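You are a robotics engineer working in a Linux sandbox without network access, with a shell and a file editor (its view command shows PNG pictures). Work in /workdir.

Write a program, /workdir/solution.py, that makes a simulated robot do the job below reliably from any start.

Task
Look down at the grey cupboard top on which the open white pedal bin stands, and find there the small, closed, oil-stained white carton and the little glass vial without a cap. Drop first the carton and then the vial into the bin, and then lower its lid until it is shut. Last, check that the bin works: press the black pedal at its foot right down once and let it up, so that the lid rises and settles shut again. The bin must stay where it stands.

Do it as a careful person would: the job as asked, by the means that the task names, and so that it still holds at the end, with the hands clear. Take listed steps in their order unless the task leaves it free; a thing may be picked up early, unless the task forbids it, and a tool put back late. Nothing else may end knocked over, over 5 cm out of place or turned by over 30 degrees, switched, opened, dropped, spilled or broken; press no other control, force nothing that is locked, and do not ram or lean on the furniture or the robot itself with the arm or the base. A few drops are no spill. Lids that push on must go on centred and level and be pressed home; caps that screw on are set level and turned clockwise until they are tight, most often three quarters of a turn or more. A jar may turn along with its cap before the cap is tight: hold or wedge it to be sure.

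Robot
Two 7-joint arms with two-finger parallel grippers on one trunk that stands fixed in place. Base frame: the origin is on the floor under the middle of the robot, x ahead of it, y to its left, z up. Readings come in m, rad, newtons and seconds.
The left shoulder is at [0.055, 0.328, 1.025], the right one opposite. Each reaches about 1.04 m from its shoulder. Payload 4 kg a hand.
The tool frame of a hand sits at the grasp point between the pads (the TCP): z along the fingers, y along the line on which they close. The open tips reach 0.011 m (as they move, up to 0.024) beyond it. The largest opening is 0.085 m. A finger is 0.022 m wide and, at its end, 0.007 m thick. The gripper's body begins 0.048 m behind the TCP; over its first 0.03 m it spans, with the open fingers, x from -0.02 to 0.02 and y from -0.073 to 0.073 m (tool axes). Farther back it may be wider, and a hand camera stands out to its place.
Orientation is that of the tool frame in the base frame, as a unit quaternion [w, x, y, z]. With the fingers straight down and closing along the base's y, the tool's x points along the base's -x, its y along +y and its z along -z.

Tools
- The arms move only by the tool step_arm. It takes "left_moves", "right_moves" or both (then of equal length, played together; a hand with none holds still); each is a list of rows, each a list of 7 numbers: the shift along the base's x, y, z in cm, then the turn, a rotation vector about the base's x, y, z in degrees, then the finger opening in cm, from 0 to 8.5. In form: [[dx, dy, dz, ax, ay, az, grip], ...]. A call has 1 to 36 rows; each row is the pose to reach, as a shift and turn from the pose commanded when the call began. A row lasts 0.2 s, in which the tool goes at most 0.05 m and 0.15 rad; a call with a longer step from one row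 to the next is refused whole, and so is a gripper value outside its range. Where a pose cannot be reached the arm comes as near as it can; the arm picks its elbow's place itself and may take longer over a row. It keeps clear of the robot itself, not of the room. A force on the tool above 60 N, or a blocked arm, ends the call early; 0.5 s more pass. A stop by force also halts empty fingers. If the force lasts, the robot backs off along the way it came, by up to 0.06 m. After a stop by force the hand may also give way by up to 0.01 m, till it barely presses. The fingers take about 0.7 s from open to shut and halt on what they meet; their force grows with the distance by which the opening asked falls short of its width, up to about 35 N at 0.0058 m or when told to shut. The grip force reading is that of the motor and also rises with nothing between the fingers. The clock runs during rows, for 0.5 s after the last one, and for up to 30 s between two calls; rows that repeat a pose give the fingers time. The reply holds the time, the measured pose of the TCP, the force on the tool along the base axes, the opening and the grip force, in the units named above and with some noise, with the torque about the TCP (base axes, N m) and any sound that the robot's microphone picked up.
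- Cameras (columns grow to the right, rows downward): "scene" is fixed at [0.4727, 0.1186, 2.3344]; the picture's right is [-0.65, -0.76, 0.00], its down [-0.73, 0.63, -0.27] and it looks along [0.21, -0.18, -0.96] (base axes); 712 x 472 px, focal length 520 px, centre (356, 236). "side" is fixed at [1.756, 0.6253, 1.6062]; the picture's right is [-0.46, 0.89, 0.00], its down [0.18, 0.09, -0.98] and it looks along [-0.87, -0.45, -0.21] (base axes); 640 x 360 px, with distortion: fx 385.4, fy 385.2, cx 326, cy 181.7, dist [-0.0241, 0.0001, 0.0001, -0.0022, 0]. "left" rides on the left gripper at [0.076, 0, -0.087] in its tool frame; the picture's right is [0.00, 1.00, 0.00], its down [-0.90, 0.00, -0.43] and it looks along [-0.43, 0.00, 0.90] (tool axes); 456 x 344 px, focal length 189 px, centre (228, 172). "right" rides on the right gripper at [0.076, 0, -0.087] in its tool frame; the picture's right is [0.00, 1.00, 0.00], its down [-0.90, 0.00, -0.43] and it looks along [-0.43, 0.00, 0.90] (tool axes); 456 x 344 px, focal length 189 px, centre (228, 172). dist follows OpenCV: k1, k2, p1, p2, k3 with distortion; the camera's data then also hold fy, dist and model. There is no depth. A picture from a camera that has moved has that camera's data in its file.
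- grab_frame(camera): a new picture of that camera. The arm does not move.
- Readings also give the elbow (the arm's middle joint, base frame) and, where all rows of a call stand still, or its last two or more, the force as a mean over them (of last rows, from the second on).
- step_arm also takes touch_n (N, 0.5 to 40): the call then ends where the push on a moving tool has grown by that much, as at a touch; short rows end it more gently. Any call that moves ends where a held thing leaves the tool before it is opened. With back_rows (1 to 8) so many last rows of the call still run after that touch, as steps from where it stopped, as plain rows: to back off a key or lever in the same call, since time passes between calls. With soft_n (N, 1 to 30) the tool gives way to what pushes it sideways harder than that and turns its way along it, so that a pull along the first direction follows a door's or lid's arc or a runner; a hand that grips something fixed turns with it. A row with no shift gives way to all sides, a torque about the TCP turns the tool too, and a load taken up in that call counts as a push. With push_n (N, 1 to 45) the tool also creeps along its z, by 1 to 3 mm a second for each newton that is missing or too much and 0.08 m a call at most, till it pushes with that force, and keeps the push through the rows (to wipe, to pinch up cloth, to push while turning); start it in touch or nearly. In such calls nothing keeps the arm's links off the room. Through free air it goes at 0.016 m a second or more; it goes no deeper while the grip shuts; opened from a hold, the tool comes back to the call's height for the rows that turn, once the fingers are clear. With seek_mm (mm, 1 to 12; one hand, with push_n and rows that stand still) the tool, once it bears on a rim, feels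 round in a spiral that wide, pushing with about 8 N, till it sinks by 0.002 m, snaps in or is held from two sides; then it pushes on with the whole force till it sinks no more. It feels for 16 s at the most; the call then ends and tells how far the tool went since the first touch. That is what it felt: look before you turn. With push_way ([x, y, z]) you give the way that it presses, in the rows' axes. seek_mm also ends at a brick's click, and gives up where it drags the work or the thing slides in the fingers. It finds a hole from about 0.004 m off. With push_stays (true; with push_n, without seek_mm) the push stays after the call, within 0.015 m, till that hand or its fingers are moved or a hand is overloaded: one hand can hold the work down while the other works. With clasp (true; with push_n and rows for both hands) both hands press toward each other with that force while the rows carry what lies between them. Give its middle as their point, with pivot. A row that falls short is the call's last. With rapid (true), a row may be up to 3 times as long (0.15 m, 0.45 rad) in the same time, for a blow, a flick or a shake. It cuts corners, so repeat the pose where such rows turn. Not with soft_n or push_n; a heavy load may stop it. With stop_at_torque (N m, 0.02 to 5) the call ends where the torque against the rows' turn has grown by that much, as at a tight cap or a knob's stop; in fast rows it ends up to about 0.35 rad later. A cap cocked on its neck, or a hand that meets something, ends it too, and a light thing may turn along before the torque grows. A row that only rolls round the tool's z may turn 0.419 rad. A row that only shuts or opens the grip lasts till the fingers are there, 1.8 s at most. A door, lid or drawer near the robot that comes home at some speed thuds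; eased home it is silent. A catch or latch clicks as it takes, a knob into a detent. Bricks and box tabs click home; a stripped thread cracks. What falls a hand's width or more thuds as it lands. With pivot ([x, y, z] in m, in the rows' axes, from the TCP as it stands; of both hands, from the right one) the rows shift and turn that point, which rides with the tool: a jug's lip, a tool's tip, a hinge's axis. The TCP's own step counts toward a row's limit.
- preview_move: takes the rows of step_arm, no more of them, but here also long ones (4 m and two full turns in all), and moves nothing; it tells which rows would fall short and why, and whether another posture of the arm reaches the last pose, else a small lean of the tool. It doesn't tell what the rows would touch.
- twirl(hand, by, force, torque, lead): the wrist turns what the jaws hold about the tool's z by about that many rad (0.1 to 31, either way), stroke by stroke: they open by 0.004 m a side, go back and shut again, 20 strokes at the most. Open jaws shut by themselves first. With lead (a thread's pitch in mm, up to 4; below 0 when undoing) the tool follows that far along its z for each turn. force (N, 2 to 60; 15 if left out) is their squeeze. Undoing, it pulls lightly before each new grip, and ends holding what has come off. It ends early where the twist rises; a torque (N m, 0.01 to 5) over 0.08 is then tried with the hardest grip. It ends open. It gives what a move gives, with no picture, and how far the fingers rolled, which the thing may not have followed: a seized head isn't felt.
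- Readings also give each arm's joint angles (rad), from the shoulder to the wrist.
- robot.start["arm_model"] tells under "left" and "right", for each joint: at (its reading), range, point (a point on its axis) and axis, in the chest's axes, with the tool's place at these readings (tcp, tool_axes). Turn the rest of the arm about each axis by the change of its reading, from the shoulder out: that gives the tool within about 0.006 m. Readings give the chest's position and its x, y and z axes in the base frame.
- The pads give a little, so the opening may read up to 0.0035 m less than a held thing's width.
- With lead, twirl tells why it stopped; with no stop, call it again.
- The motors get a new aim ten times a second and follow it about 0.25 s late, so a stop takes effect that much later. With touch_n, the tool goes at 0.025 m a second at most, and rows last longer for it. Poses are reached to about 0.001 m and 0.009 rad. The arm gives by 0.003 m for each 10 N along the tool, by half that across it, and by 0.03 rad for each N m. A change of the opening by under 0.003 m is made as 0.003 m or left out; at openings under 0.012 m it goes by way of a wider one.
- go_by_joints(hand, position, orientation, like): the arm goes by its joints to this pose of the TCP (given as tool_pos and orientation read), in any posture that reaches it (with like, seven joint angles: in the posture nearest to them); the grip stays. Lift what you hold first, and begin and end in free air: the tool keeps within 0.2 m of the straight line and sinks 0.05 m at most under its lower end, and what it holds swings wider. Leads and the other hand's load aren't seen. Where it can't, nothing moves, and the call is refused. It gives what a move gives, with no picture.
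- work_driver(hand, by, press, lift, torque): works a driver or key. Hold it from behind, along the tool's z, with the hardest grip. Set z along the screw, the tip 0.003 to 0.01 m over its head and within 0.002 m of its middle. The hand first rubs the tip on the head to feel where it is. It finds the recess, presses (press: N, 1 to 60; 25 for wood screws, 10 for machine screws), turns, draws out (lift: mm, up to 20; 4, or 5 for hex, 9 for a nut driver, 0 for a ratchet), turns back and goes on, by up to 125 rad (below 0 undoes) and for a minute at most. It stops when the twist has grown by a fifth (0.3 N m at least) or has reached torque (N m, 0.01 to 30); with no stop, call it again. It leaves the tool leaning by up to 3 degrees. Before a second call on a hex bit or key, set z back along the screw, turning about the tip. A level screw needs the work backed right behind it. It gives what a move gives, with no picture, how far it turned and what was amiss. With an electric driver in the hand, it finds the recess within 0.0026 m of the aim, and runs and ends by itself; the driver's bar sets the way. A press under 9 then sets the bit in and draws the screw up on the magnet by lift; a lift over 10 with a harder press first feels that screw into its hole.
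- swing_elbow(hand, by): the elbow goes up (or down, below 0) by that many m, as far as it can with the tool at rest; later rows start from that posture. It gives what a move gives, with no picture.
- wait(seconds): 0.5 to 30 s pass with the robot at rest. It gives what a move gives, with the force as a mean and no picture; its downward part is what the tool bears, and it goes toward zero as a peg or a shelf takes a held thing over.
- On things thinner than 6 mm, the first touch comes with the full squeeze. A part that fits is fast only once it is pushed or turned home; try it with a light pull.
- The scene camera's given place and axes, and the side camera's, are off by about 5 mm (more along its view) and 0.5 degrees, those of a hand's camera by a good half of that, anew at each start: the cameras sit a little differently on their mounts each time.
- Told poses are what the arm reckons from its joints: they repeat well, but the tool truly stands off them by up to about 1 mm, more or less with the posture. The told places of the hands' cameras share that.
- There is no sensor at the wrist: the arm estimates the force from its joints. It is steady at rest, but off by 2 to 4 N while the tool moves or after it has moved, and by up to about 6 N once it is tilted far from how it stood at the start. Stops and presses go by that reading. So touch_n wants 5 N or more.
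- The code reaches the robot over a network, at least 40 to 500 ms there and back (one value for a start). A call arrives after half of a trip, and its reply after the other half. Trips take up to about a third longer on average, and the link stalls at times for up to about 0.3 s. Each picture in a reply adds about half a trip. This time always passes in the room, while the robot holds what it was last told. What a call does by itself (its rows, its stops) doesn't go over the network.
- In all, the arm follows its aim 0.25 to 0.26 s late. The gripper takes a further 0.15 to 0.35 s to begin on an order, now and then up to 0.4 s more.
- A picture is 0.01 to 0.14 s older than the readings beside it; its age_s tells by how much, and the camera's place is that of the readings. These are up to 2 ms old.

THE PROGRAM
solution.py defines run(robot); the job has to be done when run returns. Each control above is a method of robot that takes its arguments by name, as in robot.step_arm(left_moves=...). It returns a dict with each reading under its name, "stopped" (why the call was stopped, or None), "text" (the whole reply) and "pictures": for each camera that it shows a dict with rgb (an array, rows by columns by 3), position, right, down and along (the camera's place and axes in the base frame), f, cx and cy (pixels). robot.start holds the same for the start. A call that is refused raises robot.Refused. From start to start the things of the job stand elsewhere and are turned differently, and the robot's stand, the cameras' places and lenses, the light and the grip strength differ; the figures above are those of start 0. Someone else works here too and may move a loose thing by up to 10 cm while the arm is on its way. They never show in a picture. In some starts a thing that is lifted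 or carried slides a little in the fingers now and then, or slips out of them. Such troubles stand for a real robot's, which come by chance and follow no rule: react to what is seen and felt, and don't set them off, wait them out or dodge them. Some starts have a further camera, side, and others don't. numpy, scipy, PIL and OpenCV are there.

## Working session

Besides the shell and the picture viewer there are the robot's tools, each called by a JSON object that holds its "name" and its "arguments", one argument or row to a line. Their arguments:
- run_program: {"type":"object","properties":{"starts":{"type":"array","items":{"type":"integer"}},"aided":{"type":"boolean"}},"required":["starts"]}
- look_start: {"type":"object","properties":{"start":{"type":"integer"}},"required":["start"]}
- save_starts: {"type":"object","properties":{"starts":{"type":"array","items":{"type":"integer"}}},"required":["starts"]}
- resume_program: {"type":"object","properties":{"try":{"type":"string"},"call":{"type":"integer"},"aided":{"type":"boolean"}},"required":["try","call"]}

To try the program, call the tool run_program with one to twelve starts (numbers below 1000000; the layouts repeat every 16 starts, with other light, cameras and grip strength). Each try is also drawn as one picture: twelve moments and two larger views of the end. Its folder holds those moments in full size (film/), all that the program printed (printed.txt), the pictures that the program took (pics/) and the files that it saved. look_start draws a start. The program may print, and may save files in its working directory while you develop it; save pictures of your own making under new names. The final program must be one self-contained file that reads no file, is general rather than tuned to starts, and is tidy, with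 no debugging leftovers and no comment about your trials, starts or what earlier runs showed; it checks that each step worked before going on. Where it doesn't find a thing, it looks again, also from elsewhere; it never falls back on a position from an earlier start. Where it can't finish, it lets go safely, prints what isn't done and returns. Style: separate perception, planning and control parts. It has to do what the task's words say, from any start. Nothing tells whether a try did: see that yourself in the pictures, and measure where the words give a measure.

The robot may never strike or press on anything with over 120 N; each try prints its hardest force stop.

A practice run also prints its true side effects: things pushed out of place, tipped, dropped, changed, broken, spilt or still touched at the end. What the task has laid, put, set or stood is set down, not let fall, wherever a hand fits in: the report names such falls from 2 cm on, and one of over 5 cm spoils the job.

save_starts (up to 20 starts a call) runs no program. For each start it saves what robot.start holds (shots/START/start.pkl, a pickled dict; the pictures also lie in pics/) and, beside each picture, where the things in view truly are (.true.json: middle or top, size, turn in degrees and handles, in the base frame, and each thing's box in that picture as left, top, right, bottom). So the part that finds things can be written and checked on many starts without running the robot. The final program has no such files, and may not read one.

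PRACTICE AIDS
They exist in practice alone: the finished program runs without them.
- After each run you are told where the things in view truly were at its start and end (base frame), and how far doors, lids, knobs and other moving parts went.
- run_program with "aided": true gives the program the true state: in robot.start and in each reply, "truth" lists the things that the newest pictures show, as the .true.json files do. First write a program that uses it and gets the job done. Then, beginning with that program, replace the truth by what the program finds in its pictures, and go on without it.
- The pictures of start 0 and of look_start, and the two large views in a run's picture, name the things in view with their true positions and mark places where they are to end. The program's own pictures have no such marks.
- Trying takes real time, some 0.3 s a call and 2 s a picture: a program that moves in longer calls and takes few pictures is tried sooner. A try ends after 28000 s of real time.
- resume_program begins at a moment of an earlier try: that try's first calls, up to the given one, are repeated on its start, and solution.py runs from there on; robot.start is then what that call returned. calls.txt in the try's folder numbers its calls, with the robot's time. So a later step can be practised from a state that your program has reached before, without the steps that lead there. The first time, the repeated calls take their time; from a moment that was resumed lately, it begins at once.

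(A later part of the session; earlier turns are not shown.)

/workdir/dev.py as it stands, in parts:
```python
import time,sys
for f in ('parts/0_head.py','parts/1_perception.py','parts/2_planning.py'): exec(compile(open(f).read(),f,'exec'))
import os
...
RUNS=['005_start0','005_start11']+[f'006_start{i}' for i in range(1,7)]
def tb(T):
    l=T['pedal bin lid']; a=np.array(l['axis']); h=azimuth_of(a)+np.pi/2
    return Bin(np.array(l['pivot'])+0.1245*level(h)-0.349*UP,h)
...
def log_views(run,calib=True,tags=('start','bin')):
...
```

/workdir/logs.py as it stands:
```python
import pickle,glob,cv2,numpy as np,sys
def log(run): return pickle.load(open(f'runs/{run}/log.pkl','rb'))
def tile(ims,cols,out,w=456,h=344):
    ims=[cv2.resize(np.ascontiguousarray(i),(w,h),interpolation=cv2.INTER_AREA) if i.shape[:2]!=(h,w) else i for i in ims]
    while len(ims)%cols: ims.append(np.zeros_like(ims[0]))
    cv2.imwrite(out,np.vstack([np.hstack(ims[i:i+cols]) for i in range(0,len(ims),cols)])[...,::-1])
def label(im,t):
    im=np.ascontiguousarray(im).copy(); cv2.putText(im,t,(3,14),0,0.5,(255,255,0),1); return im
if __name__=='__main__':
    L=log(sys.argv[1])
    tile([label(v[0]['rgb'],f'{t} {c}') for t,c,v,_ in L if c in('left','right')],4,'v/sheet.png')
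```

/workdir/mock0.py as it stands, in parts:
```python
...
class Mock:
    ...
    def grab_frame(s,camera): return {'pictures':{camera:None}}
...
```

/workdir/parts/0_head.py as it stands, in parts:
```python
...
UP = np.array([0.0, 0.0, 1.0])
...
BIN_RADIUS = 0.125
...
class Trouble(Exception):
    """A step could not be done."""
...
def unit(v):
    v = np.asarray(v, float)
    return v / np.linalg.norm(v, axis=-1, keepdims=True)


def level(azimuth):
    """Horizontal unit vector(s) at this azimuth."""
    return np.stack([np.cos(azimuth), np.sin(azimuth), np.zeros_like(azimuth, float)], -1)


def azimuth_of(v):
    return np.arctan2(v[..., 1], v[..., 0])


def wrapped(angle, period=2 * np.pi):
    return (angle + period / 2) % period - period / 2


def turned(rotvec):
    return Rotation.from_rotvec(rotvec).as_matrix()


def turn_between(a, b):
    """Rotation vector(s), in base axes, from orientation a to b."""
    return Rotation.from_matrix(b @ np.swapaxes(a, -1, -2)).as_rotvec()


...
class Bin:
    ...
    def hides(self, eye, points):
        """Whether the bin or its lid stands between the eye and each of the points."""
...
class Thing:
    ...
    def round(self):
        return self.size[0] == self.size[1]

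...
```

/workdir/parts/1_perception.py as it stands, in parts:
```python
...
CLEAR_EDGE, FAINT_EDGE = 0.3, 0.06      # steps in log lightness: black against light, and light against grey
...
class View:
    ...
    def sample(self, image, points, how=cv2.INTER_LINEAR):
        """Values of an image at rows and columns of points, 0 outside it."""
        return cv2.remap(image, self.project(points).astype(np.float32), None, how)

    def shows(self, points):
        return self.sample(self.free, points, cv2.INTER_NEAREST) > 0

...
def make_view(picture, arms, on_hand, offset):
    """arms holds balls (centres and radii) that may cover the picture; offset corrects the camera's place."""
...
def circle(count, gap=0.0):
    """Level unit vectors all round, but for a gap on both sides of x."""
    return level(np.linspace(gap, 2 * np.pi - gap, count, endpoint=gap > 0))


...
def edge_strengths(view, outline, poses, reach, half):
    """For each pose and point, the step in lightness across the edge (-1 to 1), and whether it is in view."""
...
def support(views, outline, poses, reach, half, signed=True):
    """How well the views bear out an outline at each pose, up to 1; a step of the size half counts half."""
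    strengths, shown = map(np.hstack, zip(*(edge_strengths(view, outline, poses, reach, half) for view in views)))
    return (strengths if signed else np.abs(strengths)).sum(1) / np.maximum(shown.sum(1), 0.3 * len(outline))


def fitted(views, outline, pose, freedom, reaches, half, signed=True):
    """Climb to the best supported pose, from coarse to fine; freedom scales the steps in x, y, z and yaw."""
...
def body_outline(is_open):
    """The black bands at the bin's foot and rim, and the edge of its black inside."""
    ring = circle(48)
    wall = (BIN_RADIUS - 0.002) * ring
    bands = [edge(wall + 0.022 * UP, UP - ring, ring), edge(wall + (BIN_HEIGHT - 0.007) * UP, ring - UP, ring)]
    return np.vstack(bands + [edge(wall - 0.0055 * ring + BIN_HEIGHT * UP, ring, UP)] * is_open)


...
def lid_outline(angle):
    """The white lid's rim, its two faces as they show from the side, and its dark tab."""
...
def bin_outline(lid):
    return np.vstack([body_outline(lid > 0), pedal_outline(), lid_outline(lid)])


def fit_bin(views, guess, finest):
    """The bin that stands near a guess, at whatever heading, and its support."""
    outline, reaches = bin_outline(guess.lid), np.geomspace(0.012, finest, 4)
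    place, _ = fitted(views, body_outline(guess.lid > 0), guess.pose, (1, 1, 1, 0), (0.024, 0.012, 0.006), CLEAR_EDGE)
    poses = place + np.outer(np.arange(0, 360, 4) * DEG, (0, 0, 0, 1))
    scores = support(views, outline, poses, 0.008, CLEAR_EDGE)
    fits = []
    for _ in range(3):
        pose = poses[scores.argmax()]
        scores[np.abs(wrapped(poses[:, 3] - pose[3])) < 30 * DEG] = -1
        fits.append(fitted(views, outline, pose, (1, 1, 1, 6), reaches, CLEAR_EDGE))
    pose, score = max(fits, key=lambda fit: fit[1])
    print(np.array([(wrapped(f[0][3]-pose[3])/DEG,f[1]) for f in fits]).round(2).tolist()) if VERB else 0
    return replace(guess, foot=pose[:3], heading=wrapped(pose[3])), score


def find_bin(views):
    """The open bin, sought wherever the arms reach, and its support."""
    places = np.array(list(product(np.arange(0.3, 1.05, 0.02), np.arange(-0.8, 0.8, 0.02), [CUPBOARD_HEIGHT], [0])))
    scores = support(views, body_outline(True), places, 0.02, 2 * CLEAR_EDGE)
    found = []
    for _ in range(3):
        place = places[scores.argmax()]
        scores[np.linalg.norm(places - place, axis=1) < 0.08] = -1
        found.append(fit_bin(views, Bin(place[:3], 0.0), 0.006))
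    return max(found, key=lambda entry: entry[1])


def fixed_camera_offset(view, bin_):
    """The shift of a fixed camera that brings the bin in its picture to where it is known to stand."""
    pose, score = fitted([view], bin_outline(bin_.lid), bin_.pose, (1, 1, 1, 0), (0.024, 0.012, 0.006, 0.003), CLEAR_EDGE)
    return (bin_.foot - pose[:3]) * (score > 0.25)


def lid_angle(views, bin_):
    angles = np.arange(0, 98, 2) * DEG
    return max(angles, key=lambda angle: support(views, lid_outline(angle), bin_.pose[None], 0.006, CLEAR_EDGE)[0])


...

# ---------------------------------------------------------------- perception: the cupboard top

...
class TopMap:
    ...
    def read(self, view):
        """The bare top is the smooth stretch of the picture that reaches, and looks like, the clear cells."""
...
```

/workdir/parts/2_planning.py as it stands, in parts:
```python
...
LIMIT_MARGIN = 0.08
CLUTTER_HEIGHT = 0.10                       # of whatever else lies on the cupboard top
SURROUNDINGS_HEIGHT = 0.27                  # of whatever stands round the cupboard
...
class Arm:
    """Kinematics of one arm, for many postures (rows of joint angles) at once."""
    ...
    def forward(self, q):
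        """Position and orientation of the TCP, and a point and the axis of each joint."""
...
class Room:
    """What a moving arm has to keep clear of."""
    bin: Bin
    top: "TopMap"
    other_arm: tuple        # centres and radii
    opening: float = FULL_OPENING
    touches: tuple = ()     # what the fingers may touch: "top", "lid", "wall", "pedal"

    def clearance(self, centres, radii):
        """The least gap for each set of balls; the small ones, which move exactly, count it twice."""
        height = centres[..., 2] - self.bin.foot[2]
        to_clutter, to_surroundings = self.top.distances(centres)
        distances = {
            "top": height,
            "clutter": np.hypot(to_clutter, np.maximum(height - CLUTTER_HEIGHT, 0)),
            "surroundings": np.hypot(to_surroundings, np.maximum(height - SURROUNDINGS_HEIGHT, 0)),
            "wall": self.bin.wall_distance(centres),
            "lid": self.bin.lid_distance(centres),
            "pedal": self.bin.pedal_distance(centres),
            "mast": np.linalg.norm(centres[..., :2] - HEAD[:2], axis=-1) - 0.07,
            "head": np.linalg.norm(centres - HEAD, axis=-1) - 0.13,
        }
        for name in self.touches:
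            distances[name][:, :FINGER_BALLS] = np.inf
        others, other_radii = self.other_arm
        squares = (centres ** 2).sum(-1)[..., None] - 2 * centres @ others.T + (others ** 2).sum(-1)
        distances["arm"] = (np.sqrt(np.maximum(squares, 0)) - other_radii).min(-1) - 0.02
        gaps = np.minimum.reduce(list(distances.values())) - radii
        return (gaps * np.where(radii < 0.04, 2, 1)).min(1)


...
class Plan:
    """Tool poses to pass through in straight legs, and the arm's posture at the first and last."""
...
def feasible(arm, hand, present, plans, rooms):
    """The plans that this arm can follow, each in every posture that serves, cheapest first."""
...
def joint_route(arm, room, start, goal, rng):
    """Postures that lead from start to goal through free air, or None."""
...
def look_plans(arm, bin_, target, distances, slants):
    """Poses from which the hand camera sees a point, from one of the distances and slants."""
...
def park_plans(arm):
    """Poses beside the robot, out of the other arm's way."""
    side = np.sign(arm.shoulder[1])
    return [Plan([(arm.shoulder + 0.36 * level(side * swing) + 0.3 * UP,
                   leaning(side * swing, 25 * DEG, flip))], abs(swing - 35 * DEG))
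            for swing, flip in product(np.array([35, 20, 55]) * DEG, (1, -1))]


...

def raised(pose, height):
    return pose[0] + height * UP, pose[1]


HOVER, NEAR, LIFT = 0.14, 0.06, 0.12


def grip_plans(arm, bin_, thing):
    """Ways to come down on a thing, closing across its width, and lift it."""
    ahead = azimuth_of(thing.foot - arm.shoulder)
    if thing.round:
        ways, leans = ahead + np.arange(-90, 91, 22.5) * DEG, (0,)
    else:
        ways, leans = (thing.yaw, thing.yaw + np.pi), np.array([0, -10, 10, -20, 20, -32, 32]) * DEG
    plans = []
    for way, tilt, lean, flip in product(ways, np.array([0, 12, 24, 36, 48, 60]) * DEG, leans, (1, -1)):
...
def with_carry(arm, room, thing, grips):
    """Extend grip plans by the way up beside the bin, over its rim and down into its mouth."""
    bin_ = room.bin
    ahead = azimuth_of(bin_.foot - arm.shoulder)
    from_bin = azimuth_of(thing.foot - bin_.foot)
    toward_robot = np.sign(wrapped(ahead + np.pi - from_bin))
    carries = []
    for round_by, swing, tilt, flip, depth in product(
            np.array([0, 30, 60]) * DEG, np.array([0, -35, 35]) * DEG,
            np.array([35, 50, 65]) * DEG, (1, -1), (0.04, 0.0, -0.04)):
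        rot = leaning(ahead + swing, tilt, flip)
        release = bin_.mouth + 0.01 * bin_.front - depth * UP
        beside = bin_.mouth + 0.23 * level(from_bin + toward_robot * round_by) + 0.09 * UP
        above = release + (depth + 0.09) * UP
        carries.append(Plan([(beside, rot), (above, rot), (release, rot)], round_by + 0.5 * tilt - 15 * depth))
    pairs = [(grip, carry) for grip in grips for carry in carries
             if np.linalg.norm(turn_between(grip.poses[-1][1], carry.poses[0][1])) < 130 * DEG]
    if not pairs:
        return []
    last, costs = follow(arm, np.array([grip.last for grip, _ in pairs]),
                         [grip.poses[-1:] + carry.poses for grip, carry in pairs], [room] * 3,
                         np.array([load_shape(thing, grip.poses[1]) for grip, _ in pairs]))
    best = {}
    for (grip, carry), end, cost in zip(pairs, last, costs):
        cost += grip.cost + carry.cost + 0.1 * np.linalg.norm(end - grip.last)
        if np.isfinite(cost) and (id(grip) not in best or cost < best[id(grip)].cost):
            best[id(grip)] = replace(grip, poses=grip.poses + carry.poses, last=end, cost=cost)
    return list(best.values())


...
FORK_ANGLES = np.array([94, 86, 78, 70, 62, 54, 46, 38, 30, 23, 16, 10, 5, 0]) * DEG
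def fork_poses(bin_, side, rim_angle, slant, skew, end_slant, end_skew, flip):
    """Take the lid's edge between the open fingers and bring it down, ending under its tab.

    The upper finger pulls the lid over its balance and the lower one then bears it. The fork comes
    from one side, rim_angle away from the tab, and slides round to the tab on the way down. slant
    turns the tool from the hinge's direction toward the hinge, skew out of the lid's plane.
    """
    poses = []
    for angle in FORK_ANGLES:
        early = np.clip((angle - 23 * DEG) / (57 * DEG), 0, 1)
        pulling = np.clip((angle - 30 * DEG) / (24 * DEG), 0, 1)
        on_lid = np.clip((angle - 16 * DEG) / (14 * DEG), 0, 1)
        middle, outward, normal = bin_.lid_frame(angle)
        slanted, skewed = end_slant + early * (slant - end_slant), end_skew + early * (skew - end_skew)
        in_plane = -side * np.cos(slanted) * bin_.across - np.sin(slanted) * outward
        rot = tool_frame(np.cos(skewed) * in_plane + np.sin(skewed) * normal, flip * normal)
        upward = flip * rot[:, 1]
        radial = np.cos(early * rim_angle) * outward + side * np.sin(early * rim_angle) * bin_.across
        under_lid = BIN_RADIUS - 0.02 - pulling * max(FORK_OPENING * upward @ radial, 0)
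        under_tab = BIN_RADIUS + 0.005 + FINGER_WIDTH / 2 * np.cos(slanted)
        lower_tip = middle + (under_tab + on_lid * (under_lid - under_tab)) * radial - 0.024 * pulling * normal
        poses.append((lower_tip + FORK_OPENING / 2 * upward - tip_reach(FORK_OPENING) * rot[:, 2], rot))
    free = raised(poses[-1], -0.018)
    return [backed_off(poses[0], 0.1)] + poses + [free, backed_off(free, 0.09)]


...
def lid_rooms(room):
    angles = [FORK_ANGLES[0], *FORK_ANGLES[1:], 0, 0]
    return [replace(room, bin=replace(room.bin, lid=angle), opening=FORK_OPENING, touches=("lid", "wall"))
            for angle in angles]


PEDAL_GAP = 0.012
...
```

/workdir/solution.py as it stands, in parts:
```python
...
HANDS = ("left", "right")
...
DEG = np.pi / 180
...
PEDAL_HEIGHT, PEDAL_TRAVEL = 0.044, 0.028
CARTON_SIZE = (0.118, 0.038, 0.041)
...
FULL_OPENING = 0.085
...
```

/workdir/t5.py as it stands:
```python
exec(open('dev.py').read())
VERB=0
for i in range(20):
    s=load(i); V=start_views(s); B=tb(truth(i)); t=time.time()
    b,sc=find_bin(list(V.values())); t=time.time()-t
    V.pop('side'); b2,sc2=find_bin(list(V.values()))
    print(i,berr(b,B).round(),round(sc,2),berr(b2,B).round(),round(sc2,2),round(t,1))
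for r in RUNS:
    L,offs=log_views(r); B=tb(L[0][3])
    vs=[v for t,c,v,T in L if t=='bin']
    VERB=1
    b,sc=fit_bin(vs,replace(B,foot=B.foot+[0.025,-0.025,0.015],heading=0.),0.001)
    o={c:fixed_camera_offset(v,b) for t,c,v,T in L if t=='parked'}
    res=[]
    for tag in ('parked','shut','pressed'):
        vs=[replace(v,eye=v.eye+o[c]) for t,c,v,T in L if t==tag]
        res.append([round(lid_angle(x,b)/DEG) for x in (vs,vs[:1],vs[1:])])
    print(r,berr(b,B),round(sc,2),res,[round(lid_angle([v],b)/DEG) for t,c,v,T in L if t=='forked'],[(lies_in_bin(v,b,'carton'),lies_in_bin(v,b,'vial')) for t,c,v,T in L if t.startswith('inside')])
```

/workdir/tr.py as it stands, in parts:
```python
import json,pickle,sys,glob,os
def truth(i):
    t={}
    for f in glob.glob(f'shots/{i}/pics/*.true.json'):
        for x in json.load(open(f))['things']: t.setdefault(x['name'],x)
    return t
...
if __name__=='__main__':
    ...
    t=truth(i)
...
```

View /workdir/v/a.png

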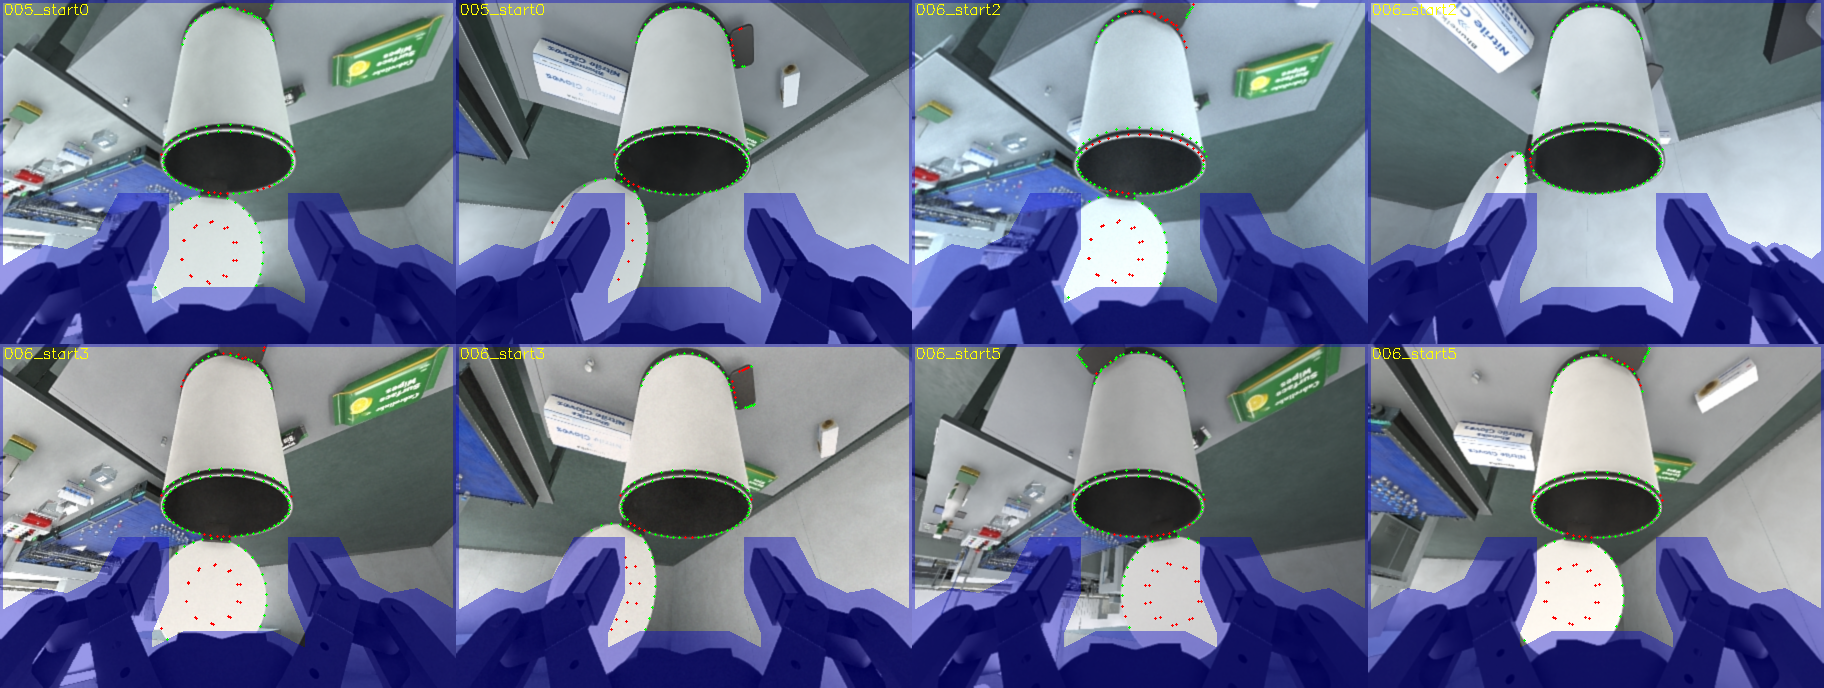

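```bash
cd /workdir && python3 - <<'E'
p='parts/1_perception.py'; s=open(p).read()
a=s.index('def fit_bin'); b=s.index('def find_bin')
s=s[:a]+'''def fit_bin(views, guess, finest):
    """The bin that stands near a guess, at whatever heading, and its support."""
    place, _ = fitted(views, body_outline(guess.lid > 0), guess.pose, (1, 1, 1, 0), (0.024, 0.012, 0.006), CLEAR_EDGE)
    outline, poses = bin_outline(guess.lid), place + np.outer(np.arange(0, 360, 3) * DEG, (0, 0, 0, 1))
    totals = sum(edge_strengths(view, outline, poses, 0.008, CLEAR_EDGE)[0].sum(1) for view in views)
    far=np.abs(wrapped(poses[:, 3] - poses[totals.argmax(),3])) > 30 * DEG
    print(round(totals.max()-np.median(totals),1),round(totals[far].max()-np.median(totals),1),end=' ') if VERB else 0
    pose, score = fitted(views, outline, poses[totals.argmax()], (1, 1, 1, 6), np.geomspace(0.008, finest, 4), CLEAR_EDGE)
    return replace(guess, foot=pose[:3], heading=wrapped(pose[3])), score


'''+s[b:]
open(p,'w').write(s)
E
python3 t5.py
```

```text
0 [ 4. -2.  4. -1.] 0.4 [ 12.  -7. -14.   0.] 0.53 1.9
1 [ 0. -0. 11.  0.] 0.42 [-4. -2.  7.  2.] 0.45 1.7
2 [-13. -36. -21. -14.] 0.26 [  15.  -17.    4. -130.] 0.4 2.3
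3 [-8. -8.  7. 11.] 0.33 [-7. -4.  7. 10.] 0.37 2.3
4 [-12. -18.  30.  -9.] 0.28 [-15. -21.  25.  23.] 0.35 2.1
5 [-1.  4. -0.  2.] 0.42 [ 3.  1. -1.  1.] 0.51 1.8
6 [ 7. -4. -4.  0.] 0.45 [ 9. -4.  4.  0.] 0.51 2.0
7 [-31. -36. -22. -31.] 0.33 [  2. -16.   7. -22.] 0.43 1.4
8 [-2.  2. 14.  9.] 0.35 [ 23.  14. -11.   9.] 0.36 1.8
9 [ 1. -0.  2.  0.] 0.44 [ 6.  4. -6.  0.] 0.52 1.8
10 [4. 4. 4. 0.] 0.51 [ 8.  4. -7.  7.] 0.48 1.8
11 [ 1.  1. 12.  1.] 0.43 [ 6. -5. -4.  0.] 0.59 1.7
12 [ 0.  0.  6. 11.] 0.33 [-3. 11. -0. 27.] 0.37 1.9
13 [-28.  -5.   9.   0.] 0.34 [-12. -17. -14.   0.] 0.53 1.7
14 [ 7.  6. 19. -1.] 0.25 [13. 23. -8. 24.] 0.37 1.7
15 [ 1.  3. -0.  0.] 0.37 [  4. -13.   6. -19.] 0.36 1.8
16 [-3. -9.  7.  5.] 0.41 [ 1. -9. -0.  1.] 0.52 1.6
17 [-8.  6. -0.  1.] 0.41 [-5.  6.  4. -9.] 0.39 1.6
18 [-2. -1.  3.  3.] 0.42 [  -2.   -0.    4. -103.] 0.39 1.8
19 [ 0.  8. 14. -1.] 0.41 [ 8. 18. -0. 12.] 0.41 1.6
31.3 8.8 005_start0 [-0.2  0.8 -0.6 -0.4] 0.49 [[94, 94, 32], [2, 2, 2], [68, 68, 70]] [38] [(True, False), (True, True)]
49.2 8.5 005_start11 [ 1.6 -1.  -1.8  0.8] 0.49 [[94, 94, 92], [0, 2, 0], [72, 72, 72]] [46] [(True, True), (True, True)]
41.9 10.9 006_start1 [ 2.2 -1.6  0.   0.2] 0.52 [[94, 92, 96], [4, 4, 0], [70, 70, 70]] [12] [(True, False), (True, True)]
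20.9 9.8 006_start2 [ 0.4 -1.6  1.8  0.2] 0.42 [[94, 0, 94], [4, 4, 2], [70, 70, 70]] [4] [(True, False), (True, True)]
37.7 8.6 006_start3 [ 2.2 -1.  -1.2 -1. ] 0.48 [[96, 96, 68], [0, 2, 0], [68, 68, 70]] [6] [(True, False), (True, True)]
33.5 6.7 006_start4 [ 0.4 -0.4  0.  -0. ] 0.43 [[94, 92, 94], [4, 4, 4], [70, 70, 68]] [54] [(True, False), (True, False)]
37.3 7.8 006_start5 [ 1.  -1.6 -1.2 -0.1] 0.47 [[94, 96, 94], [2, 2, 0], [68, 68, 68]] [10] [(True, True), (True, False)]
37.7 5.6 006_start6 [ 1.6 -1.6 -1.8 -0.1] 0.39 [[94, 94, 94], [0, 6, 0], [68, 68, 70]] [6] [(True, False), (True, True)]
```

```bash
cd /workdir && cat > t10.py <<'E'
exec(open('dev.py').read())
ims=[]
for r in RUNS:
    L,offs=log_views(r); B=tb(L[0][3])
    for t,c,v,T in L:
        if t.startswith('inside'):
            along, side = np.meshgrid(*[np.arange(-0.12, 0.12, 0.001)] * 2)
            cells = B.foot + 0.04 * UP + along[..., None] * B.front + side[..., None] * B.across
            im=np.clip((np.exp(v.sample(v.colour,cells))-25)*1.6,0,255).astype(np.uint8)
            ims.append(label(im,r[9:]+t[6:12]))
tile(ims,8,'v/a.png',220,220)
E
python3 t10.py
```

```text
(no output)
```

View /workdir/v/a.png

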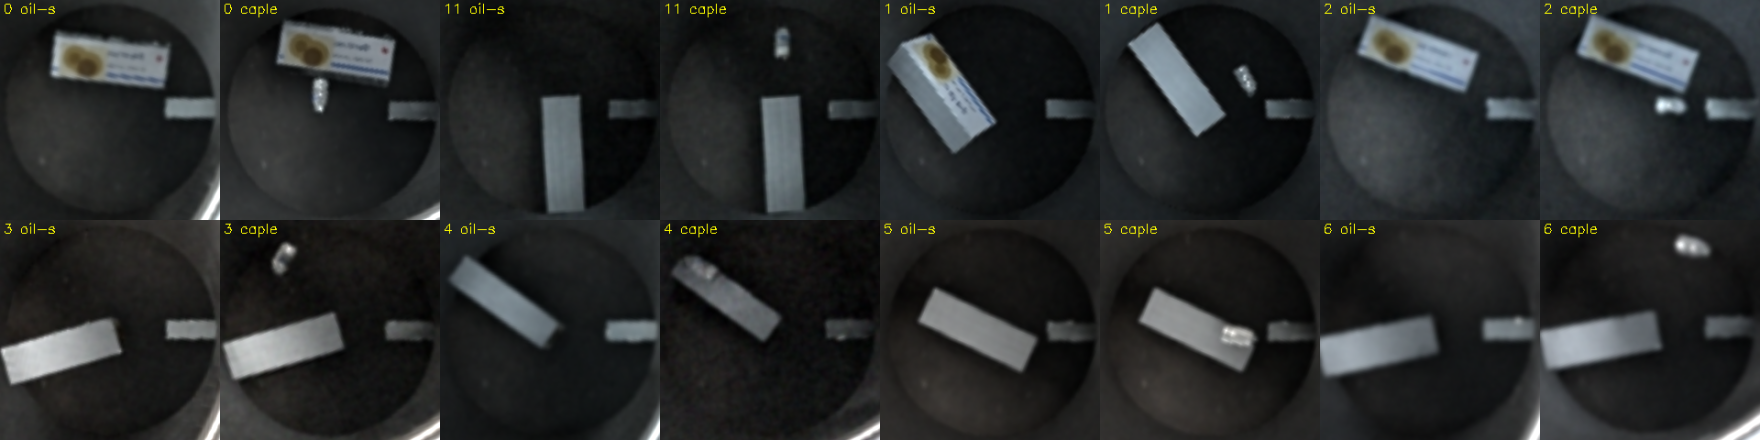

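```bash
cd /workdir && python3 - <<'E'
p='parts/1_perception.py'; s=open(p).read()
a=s.index("    far=np.abs(wrapped"); b=s.index("    pose, score = fitted(views, outline, poses[totals")
s=s[:a]+s[b:]
a=s.index('def lid_angle'); b=s.index('# ---------------------------------------------------------------- perception: the cupboard top')
s=s[:a]+'''def has_moved(views, bin_):
    """Whether the views show the bin clearly away from where it is held to stand."""
    outline = body_outline(False)
    poses = bin_.pose + np.array(list(product(*[np.arange(-0.12, 0.121, 0.006)] * 2, [0], [0])))
    scores = support(views, outline, poses, 0.005, CLEAR_EDGE)
    here = np.linalg.norm(poses - bin_.pose, axis=1) < 0.013
    return scores.max() > max(1.5 * scores[here].max(), 0.2)


def lid_angle(views, bin_):
    """0 where white covers the black mouth, else the raised lid's angle; None where the mouth is out of view."""
    ring = circle(24)
    mouth = bin_.mouth + np.linspace(0.2, 0.8, 5)[:, None, None] * BIN_RADIUS * ring
    round_foot = bin_.foot + (BIN_RADIUS + np.linspace(0.03, 0.09, 5))[:, None, None] * ring
    black = []
    for view in views:
        beside = view.shows(round_foot) & ~bin_.hides(view.eye, round_foot)
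        if beside.any() and unit(view.eye - bin_.mouth)[2] > 0.5:
            grey_top = np.median(view.sample(view.grey, round_foot)[beside])
            black += list(view.sample(view.grey, mouth)[view.shows(mouth)] < grey_top - 0.35)
    if len(black) < 40:
        return None
    print('black',round(np.mean(black),2),end=' ') if VERB else 0
    if np.mean(black) < 0.1:
        return 0.0
    angles = np.arange(40, 96, 2) * DEG
    return max(angles, key=lambda angle: support(views, lid_outline(angle), bin_.pose[None], 0.006, CLEAR_EDGE)[0])


def lies_in_bin(view, bin_, name):
    """Whether a light patch of the thing's size shows on the bin's black floor, beside the pedal's lever."""
    step = 0.002
    width, least = (0.06, 0.0015) if name == "carton" else (0.022, 0.00006)
    along, side = np.meshgrid(*[np.arange(-0.13, 0.13, step)] * 2)
    cells = bin_.foot + 0.04 * UP + along[..., None] * bin_.front + side[..., None] * bin_.across
    floor = view.shows(cells) & (np.hypot(along, side) < 0.105) & ((along < 0.04) | (np.abs(side) > 0.02))
    disc = cv2.getStructuringElement(cv2.MORPH_ELLIPSE, (round(width / step),) * 2)
    light = cv2.morphologyEx(view.sample(view.grey, cells), cv2.MORPH_TOPHAT, disc) > 0.25
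    print(round(np.bincount(ndimage.label(floor & light)[0].ravel())[1:].max(initial=0)*step**2*1e6),end=' ') if VERB else 0
    return np.bincount(ndimage.label(floor & light)[0].ravel())[1:].max(initial=0) * step ** 2 > least


'''+s[b:]
open(p,'w').write(s)
E
cat > t5.py <<'E'
exec(open('dev.py').read())
VERB=0
for r in RUNS:
    L,offs=log_views(r); B=tb(L[0][3])
    vs=[v for t,c,v,T in L if t=='bin']
    b,sc=fit_bin(vs,replace(B,foot=B.foot+[0.025,-0.025,0.015],heading=0.),0.001)
    VERB=1
    o={c:fixed_camera_offset(v,b) for t,c,v,T in L if t=='parked'}
    res=[]; mv=[]
    for tag in ('parked','shut','pressed'):
        vs=[replace(v,eye=v.eye+o[c]) for t,c,v,T in L if t==tag]
        bb=replace(b,lid=0.) if tag!='parked' else b
        res.append([lid_angle(x,bb) for x in (vs[:1],)])
        mv+=[int(has_moved(x,replace(b,foot=b.foot+d))) for x in (vs,vs[:1]) for d in (0,np.array([0.03,0.01,0]))]
    print(r,[None if x[0] is None else round(x[0]/DEG) for x in res],''.join(map(str,mv)),[(int(lies_in_bin(v,b,'carton')),int(lies_in_bin(v,b,'vial'))) for t,c,v,T in L if t.startswith('inside')])
E
python3 t5.py; grep -h -i "thud\|heard" -r runs/006_start4/printed.txt runs/006_start4/calls.txt | head -5; sed -n 1,4p runs/006_start4/calls.txt | cut -c1-200
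```

```text
black 1.0 black 0.0 black 1.0 6664 1348 7356 2252 005_start0 [94, 0, 68] 010100010101 [(1, 1), (1, 1)]
black 1.0 black 0.0 black 1.0 5332 64 5356 608 005_start11 [94, 0, 72] 010101010101 [(1, 1), (1, 1)]
black 1.0 black 0.0 black 0.88 6700 672 5424 520 006_start1 [92, 0, 70] 010101010101 [(1, 1), (1, 1)]
black 1.0 black 0.0 black 0.88 6100 956 6808 628 006_start2 [92, 0, 70] 010101010101 [(1, 1), (1, 1)]
black 1.0 black 0.0 black 0.94 5136 72 5428 636 006_start3 [94, 0, 68] 010101010101 [(1, 1), (1, 1)]
black 1.0 black 0.0 black 0.92 4424 40 4240 96 006_start4 [92, 0, 70] 010101010101 [(1, 0), (1, 1)]
black 1.0 black 0.0 black 1.0 5716 64 5696 292 006_start5 [94, 0, 68] 010101010101 [(1, 1), (1, 1)]
black 1.0 black 0.0 black 0.95 5436 20 5652 264 006_start6 [94, 0, 68] 010101000101 [(1, 0), (1, 1)]
thud, thud
thud
the arm fell short thud
1 0.4 s grab_frame
2 1.1 s grab_frame
3 1.8 s grab_frame
4 2.6 s grab_frame
```

```bash
cd /workdir && python3 - <<'E'
p='parts/1_perception.py'; s=open(p).read()
a=s.index('def lies_in_bin'); b=s.index('# ---------------------------------------------------------------- perception: the cupboard top')
s=s[:a]+'''def lies_in_bin(view, bin_, name):
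    """Whether a light patch of the thing's size shows on the bin's black floor, beside the pedal's lever."""
    step = 0.002
    along, side = np.meshgrid(*[np.arange(-0.13, 0.13, step)] * 2)
    cells = bin_.foot + 0.04 * UP + along[..., None] * bin_.front + side[..., None] * bin_.across
    floor = view.shows(cells) & (np.hypot(along, side) < 0.103) & ((along < 0.04) | (np.abs(side) > 0.02))
    disc = cv2.getStructuringElement(cv2.MORPH_ELLIPSE, (31, 31))
    light = cv2.morphologyEx(view.sample(view.grey, cells), cv2.MORPH_TOPHAT, disc) > 0.25
    areas = np.bincount(ndimage.label(floor & light)[0].ravel())[1:] * step ** 2
    least, most = (0.0015, 0.012) if name == "carton" else (0.0002, 0.0012)
    print((areas*1e6).round(),end=' ') if VERB else 0
    return bool(((areas > least) & (areas < most)).any())


'''+s[b:]
s=s.replace("    print('black',round(np.mean(black),2),end=' ') if VERB else 0\n","")
open(p,'w').write(s)
E
sed -i "s/\[(int(lies_in_bin(v,b,'carton')),int(lies_in_bin(v,b,'vial'))) for/[int(lies_in_bin(v,b,'vial')) for/" t5.py; python3 t5.py; sed -i '/if VERB else 0/d' parts/1_perception.py; grep -n "fell short" -B3 -A3 runs/006_start4/printed.txt | cut -c1-220 | head -20;  grep -n -i "carry" runs/006_start4/printed.txt | cut -c1-400
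```

```text
[6644.    4.] [7316.] 005_start0 [94, 0, 68] 010100010101 [0, 0]
[5248.    4.] [ 660. 5264.] 005_start11 [94, 0, 72] 010101010101 [0, 1]
[6556.   40.] [5328.  536.   16.] 006_start1 [92, 0, 70] 010101010101 [0, 1]
[5980.] [6700.] 006_start2 [92, 0, 70] 010101010101 [0, 0]
[5048.   12.] [ 680. 5336.] 006_start3 [94, 0, 68] 010101010101 [0, 1]
[4340.] [4148.   12.] 006_start4 [92, 0, 70] 010101010101 [0, 0]
[5716.   16.] [5696.   16.] 006_start5 [94, 0, 68] 010101010101 [0, 0]
[5340.] [ 404. 5552.] 006_start6 [94, 0, 68] 010101000101 [0, 1]
50-None 0.0389 [ 1.2 -1.8  7.6] click 6.1
51-None 0.0408 [-1.6 -0.6 15.1] None 6.5
52-None 0.0409 [-4.3  1.1 25.3] None 6.5
53:the arm fell short thud
54-None None
55-left cost 0.37 route 2 q [ 0.48 -0.21  0.76  1.16  0.27  1.71 -0.22] off 0.01 z [ 0.35  0.24 -0.91] x [0.74 0.52 0.42] 312.7
15:carry stopped in row 19 (left hand): the held thing left the tool; the commanded pose is now the measured one 0.0 0.4 [-0.025  0.199  0.09 ] [ 0.67 -0.36 -0.65]
24:carry None 0.0296 0.01 [-0.006  0.007  0.04 ] [ 0.67 -0.37 -0.64]
37:carry None 0.0157 0.07 [-0.007  0.007  0.039] [ 0.9  -0.13 -0.42]
```

```bash
cd /workdir && python3 - <<'E'
p='parts/2_planning.py'; s=open(p).read()
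old=s[s.index('    top: "TopMap"'):s.index('            "wall": self.bin.wall_distance')]
new='''    top: TopMap             # None until it is mapped
    other_arm: tuple        # centres and radii
    opening: float = FULL_OPENING
    touches: tuple = ()     # what the fingers may touch: "top", "lid", "wall", "pedal"
    clutter_height: float = CLUTTER_HEIGHTS[0]

    def clearance(self, centres, radii):
        """The least gap for each set of balls; the small ones, which move exactly, count it twice."""
        height = centres[..., 2] - self.bin.foot[2]
        to_clutter, to_surroundings = np.inf, np.maximum(0.55 - np.linalg.norm(centres[..., :2], axis=-1), 0)
        if self.top:
            to_clutter = self.top.at(self.top.to_clutter, centres)
            to_surroundings = np.maximum(to_surroundings, 0.2 - self.top.at(self.top.beyond, centres))
        distances = {
            "top": height,
            "clutter": np.hypot(to_clutter, np.maximum(height - self.clutter_height, 0)),
            "surroundings": np.hypot(to_surroundings, np.maximum(height - SURROUNDINGS_HEIGHT, 0)),
'''
s=s.replace(old,new)
s=s.replace("CLUTTER_HEIGHT = 0.10                       # of whatever else lies on the cupboard top",
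"CLUTTER_HEIGHTS = (0.10, 0.04)              # of whatever else lies on the cupboard top: ample, and likely")
s=s.replace('''        carries.append(Plan([(beside, rot), (above, rot), (release, rot)], round_by + 0.5 * tilt - 15 * depth))
''','''        over_edge = max(room.top.at(room.top.beyond, beside) + 0.05, 0)
        carries.append(Plan([(beside, rot), (above, rot), (release, rot)],
                            round_by + 0.5 * tilt - 15 * depth + 10 * over_edge))
''')
s=s.replace('''def raised(pose, height):
    return pose[0] + height * UP, pose[1]
''','''def raised(pose, height):
    return pose[0] + height * UP, pose[1]


def displacement(thing, seen):
    """The shift and the turn that take a thing to where it is now seen."""
    period = np.pi if thing.size[0] > 1.2 * thing.size[1] else np.pi / 2
    return seen.foot - thing.foot, 0.0 if thing.round else wrapped(seen.yaw - thing.yaw, period)


def following(pose, thing, seen):
    """A pose that was planned for a thing, moved along with it."""
    rot = turned(displacement(thing, seen)[1] * UP)
    return seen.foot + rot @ (pose[0] - thing.foot), rot @ pose[1]
''')
s=s.replace("    for angle in FORK_ANGLES:\n        early","    for angle in np.minimum(FORK_ANGLES, bin_.lid):\n        early")
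s=s.replace("    angles = [FORK_ANGLES[0], *FORK_ANGLES[1:], 0, 0]\n","    angles = [*np.minimum(FORK_ANGLES, room.bin.lid), 0, 0]\n")
open(p,'w').write(s)

p='parts/1_perception.py'; s=open(p).read()
s=s.replace('''    def shows(self, points):''','''    def shifted(self, offset):
        return replace(self, eye=self.eye + offset)

    def shows(self, points):''')
open(p,'w').write(s)
E
cat > parts/3_control.py <<'E'

# ---------------------------------------------------------------- control

STILL = np.zeros(3), np.zeros(3)
GENTLE_GRIP, HOLDING = 4.0, 2.0     # grip forces in N; the carton is crushed by the full one


class Body:
    """The robot's arms, cameras and microphone. Its moves return why they were stopped, or None."""

    def __init__(self, robot):
        self.robot, self.state = robot, robot.start
        chest = np.array(robot.start["chest position"])
        self.arms = {hand: Arm(robot.start["arm_model"][hand], chest) for hand in HANDS}
        self.openings = dict.fromkeys(HANDS, FULL_OPENING)
        self.fixed_cameras = [name for name in ("scene", "side") if name in robot.start["pictures"]]
        self.camera_offsets = {name: np.zeros(3) for name in (*HANDS, *self.fixed_cameras)}
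        self.thuds = 0

    def call(self, control, **arguments):
        self.state = control(**arguments)
        self.thuds += "thud" in str(self.state.get("heard"))
        return self.state["stopped"]

    def pose(self, hand):
        w, x, y, z = self.state[f"{hand}_orientation"]
        return np.array(self.state[f"{hand}_tool_pos"]), Rotation.from_quat([x, y, z, w]).as_matrix()

    def posture(self, hand):
        return np.array(self.state[f"{hand}_joint angles"])

    def force(self, hand):
        return np.array(self.state[f"{hand}_contact_force"])

    def grips(self, hand, force=HOLDING):
        return self.state[f"{hand}_width"] > 0.008 and self.state[f"{hand}_grasp_force"] > force

    def balls(self, hand):
        centres, radii = self.arms[hand].balls(self.posture(hand)[None], self.openings[hand])
        return centres[0], radii

    def view(self, camera):
        """A new picture. The offset of a hand's camera is kept in the tool frame, that of a fixed one in the base's."""
        picture = self.robot.grab_frame(camera=camera)["pictures"][camera]
        offset = self.camera_offsets[camera]
        return make_view(picture, [self.balls(hand) for hand in HANDS if hand != camera], camera in HANDS,
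                         self.pose(camera)[1] @ offset if camera in HANDS else offset)

    def fixed_views(self):
        return [self.view(camera) for camera in self.fixed_cameras]

    def wait(self, seconds):
        self.call(self.robot.wait, seconds=seconds)

    def play(self, hand, rows, **options):
        """Send rows of (shift, turn)."""
        moves = [[*map(float, 100 * shift), *map(float, turn / DEG), float(100 * self.openings[hand])]
                 for shift, turn in rows]
        return self.call(self.robot.step_arm, **{f"{hand}_moves": moves}, **options)

    def move(self, hand, poses, pace=0.03, **options):
        """Pass through poses in straight legs, pace metres a row."""
        path = [self.pose(hand)]
        for position, orientation in poses:
            at, rot = path[-1]
            turn = turn_between(rot, orientation)
            steps = int(1 + max(np.linalg.norm(position - at), 0.28 * np.linalg.norm(turn)) / pace)
            path += [(at + share * (position - at), turned(share * turn) @ rot)
                     for share in np.arange(1, steps + 1) / steps]
        path = path[1:] + path[-1:]
        while path:
            at, rot = self.pose(hand)
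            rows = [(p - at, turn_between(rot, r)) for p, r in path[:36]]
            too_far = [i for i, (_, turn) in enumerate(rows) if np.linalg.norm(turn) > 150 * DEG]
            count = min(too_far, default=len(rows))
            stopped = self.play(hand, rows[:count], **options)
            if stopped:
                return stopped
            if np.linalg.norm(self.pose(hand)[0] - path[count - 1][0]) > 0.012:
                return "the arm fell short"
            path = path[count:]
        return None

    def lift(self, hand, height, pace, **options):
        """Go straight up (or down) from the commanded pose, which a pressing tool stands short of."""
        heights = np.linspace(0, height, int(np.ceil(abs(height) / pace)) + 1)[1:]
        return self.play(hand, [(z * UP, np.zeros(3)) for z in heights], **options)

    def travel(self, hand, route, goal):
        """Go by the joints through the postures of a route, to end at the goal pose."""
        positions, orientations = self.arms[hand].forward(np.array(route))[:2]
        poses = list(zip(positions, orientations))[:-1] + [goal]
        for posture, (position, orientation) in zip(route, poses):
            x, y, z, w = Rotation.from_matrix(orientation).as_quat().tolist()
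            stopped = self.call(self.robot.go_by_joints, hand=hand, position=position.tolist(),
                                orientation=[w, x, y, z], like=posture.tolist())
            if stopped:
                return stopped
        return None

    def set_fingers(self, hand, opening):
        if opening != self.openings[hand]:
            self.openings[hand] = opening
            self.play(hand, [STILL] * 3)

    def squeeze(self, hand, thing):
        """Shut on the vial, or close step by step on the carton until it is just held; tell whether it is."""
        openings = [0.0] if thing.name == "vial" else CARTON_SIZE[1] + 0.003 * np.arange(4, -5, -1)
        for opening in openings:
            if opening < self.openings[hand] and not self.grips(hand, GENTLE_GRIP):
                self.set_fingers(hand, opening)
        return self.grips(hand)

    def press_pedal(self, hand):
        """Push down from just over the pedal until it is felt to bottom; return the depth ordered, and if it did."""
        height, unloaded, depth = self.pose(hand)[0][2], self.force(hand)[2], 0.0
        for step in (PEDAL_GAP + PEDAL_TRAVEL, *[0.004] * 6):
            stopped = self.lift(hand, -step, 0.003, touch_n=30)
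            reached = height - self.pose(hand)[0][2]
            depth = reached if stopped else depth + step
            if stopped or self.force(hand)[2] - unloaded > 17:
                return depth, abs(reached - PEDAL_GAP - PEDAL_TRAVEL) < 0.008
        return depth, False

    def release_pedal(self, hand, depth):
        """Let the pedal up, slowest where the lid comes home."""
        for until, pace in ((0.026, 0.002), (0.009, 0.0005), (0.0, 0.002)):
            if depth > until:
                self.lift(hand, depth - until, pace)
                depth = until
E
cat > parts/4_job.py <<'E'


# ---------------------------------------------------------------- the job

LIKELY, SURE, STILL_THERE = 0.4, 0.5, 0.3       # scores of a thing: worth a look, found, and found where expected


class Job:
    def __init__(self, robot):
        self.body = Body(robot)
        self.rng = np.random.default_rng(0)
        self.bin = self.top = None
        self.overviews = []
        self.parked = {}        # the balls of each arm in its parking place
        self.at_work = None     # the hand that is away from there

    # ------------------------------------------------------------ getting about

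    def room(self, hand, **changes):
        other = HANDS[1 - HANDS.index(hand)]
        return Room(self.bin, self.top, self.parked.get(other) or self.body.balls(other), **changes)

    def options(self, hand, plans, rooms):
        return feasible(self.body.arms[hand], hand, self.body.posture(hand), plans, rooms)

    def begin(self, plans):
        """Bring a hand to the first pose of the best plan that it can get to; return that plan, or None."""
        for plan in sorted(plans, key=lambda plan: plan.cost)[:10]:
            hand = plan.hand
            if self.at_work not in (None, hand):
                self.park(self.at_work)
            route = joint_route(self.body.arms[hand], self.room(hand), self.body.posture(hand), plan.first, self.rng)
            if route is None:
                continue
            self.at_work = hand
            try:
                stopped = self.body.travel(hand, route, plan.poses[0])
            except self.body.robot.Refused:
                continue
            if stopped:
                raise Trouble(f"the {hand} arm was stopped on its way: {stopped}")
            return plan
        return None

    def park(self, hand):
        if not self.begin(self.options(hand, park_plans(self.body.arms[hand]), [self.room(hand)])):
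            raise Trouble(f"no free way back for the {hand} arm")
        self.parked[hand], self.at_work = self.body.balls(hand), None

    def clear_hands(self):
        if self.at_work:
            self.park(self.at_work)

    def look(self, target, distances, slants, hands=HANDS):
        """A hand camera's view of a point, from one of the distances and slants (degrees), or None."""
        plan = self.begin([plan for hand in hands for plan in self.options(
            hand, look_plans(self.body.arms[hand], self.bin, target, distances, np.array(slants) * DEG),
            [self.room(hand)])])
        return plan and self.body.view(plan.hand)

    # ------------------------------------------------------------ the bin and the cupboard top

    def survey(self):
        """Find the bin, measure it with both hands' cameras, set the cameras right by it and map the top."""
        body = self.body
        sights = {hand: [(body.view(hand), body.pose(hand))] for hand in HANDS}
        first = [sights[hand][0][0] for hand in HANDS]
        self.bin = find_bin(first + body.fixed_views())
        for hand in HANDS:
            self.park(hand)
        for distances, slants in (((0.46, 0.5, 0.42), (50, 60)), ((0.52, 0.46), (35, 45))):
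            for hand, side in zip(HANDS, (1, -1)):
                beside = self.bin.foot + 0.28 * level(azimuth_of(self.bin.foot) + side * np.pi / 2)
                views = (self.look(self.bin.foot + 0.19 * UP, distances, slants, [hand]),
                         self.look(beside, (0.5, 0.55), (20, 30, 40), [hand]))
                sights[hand] += [(view, view.tool_pose) for view in views if view]
            self.clear_hands()
E
echo
```

```text
(no output)
```

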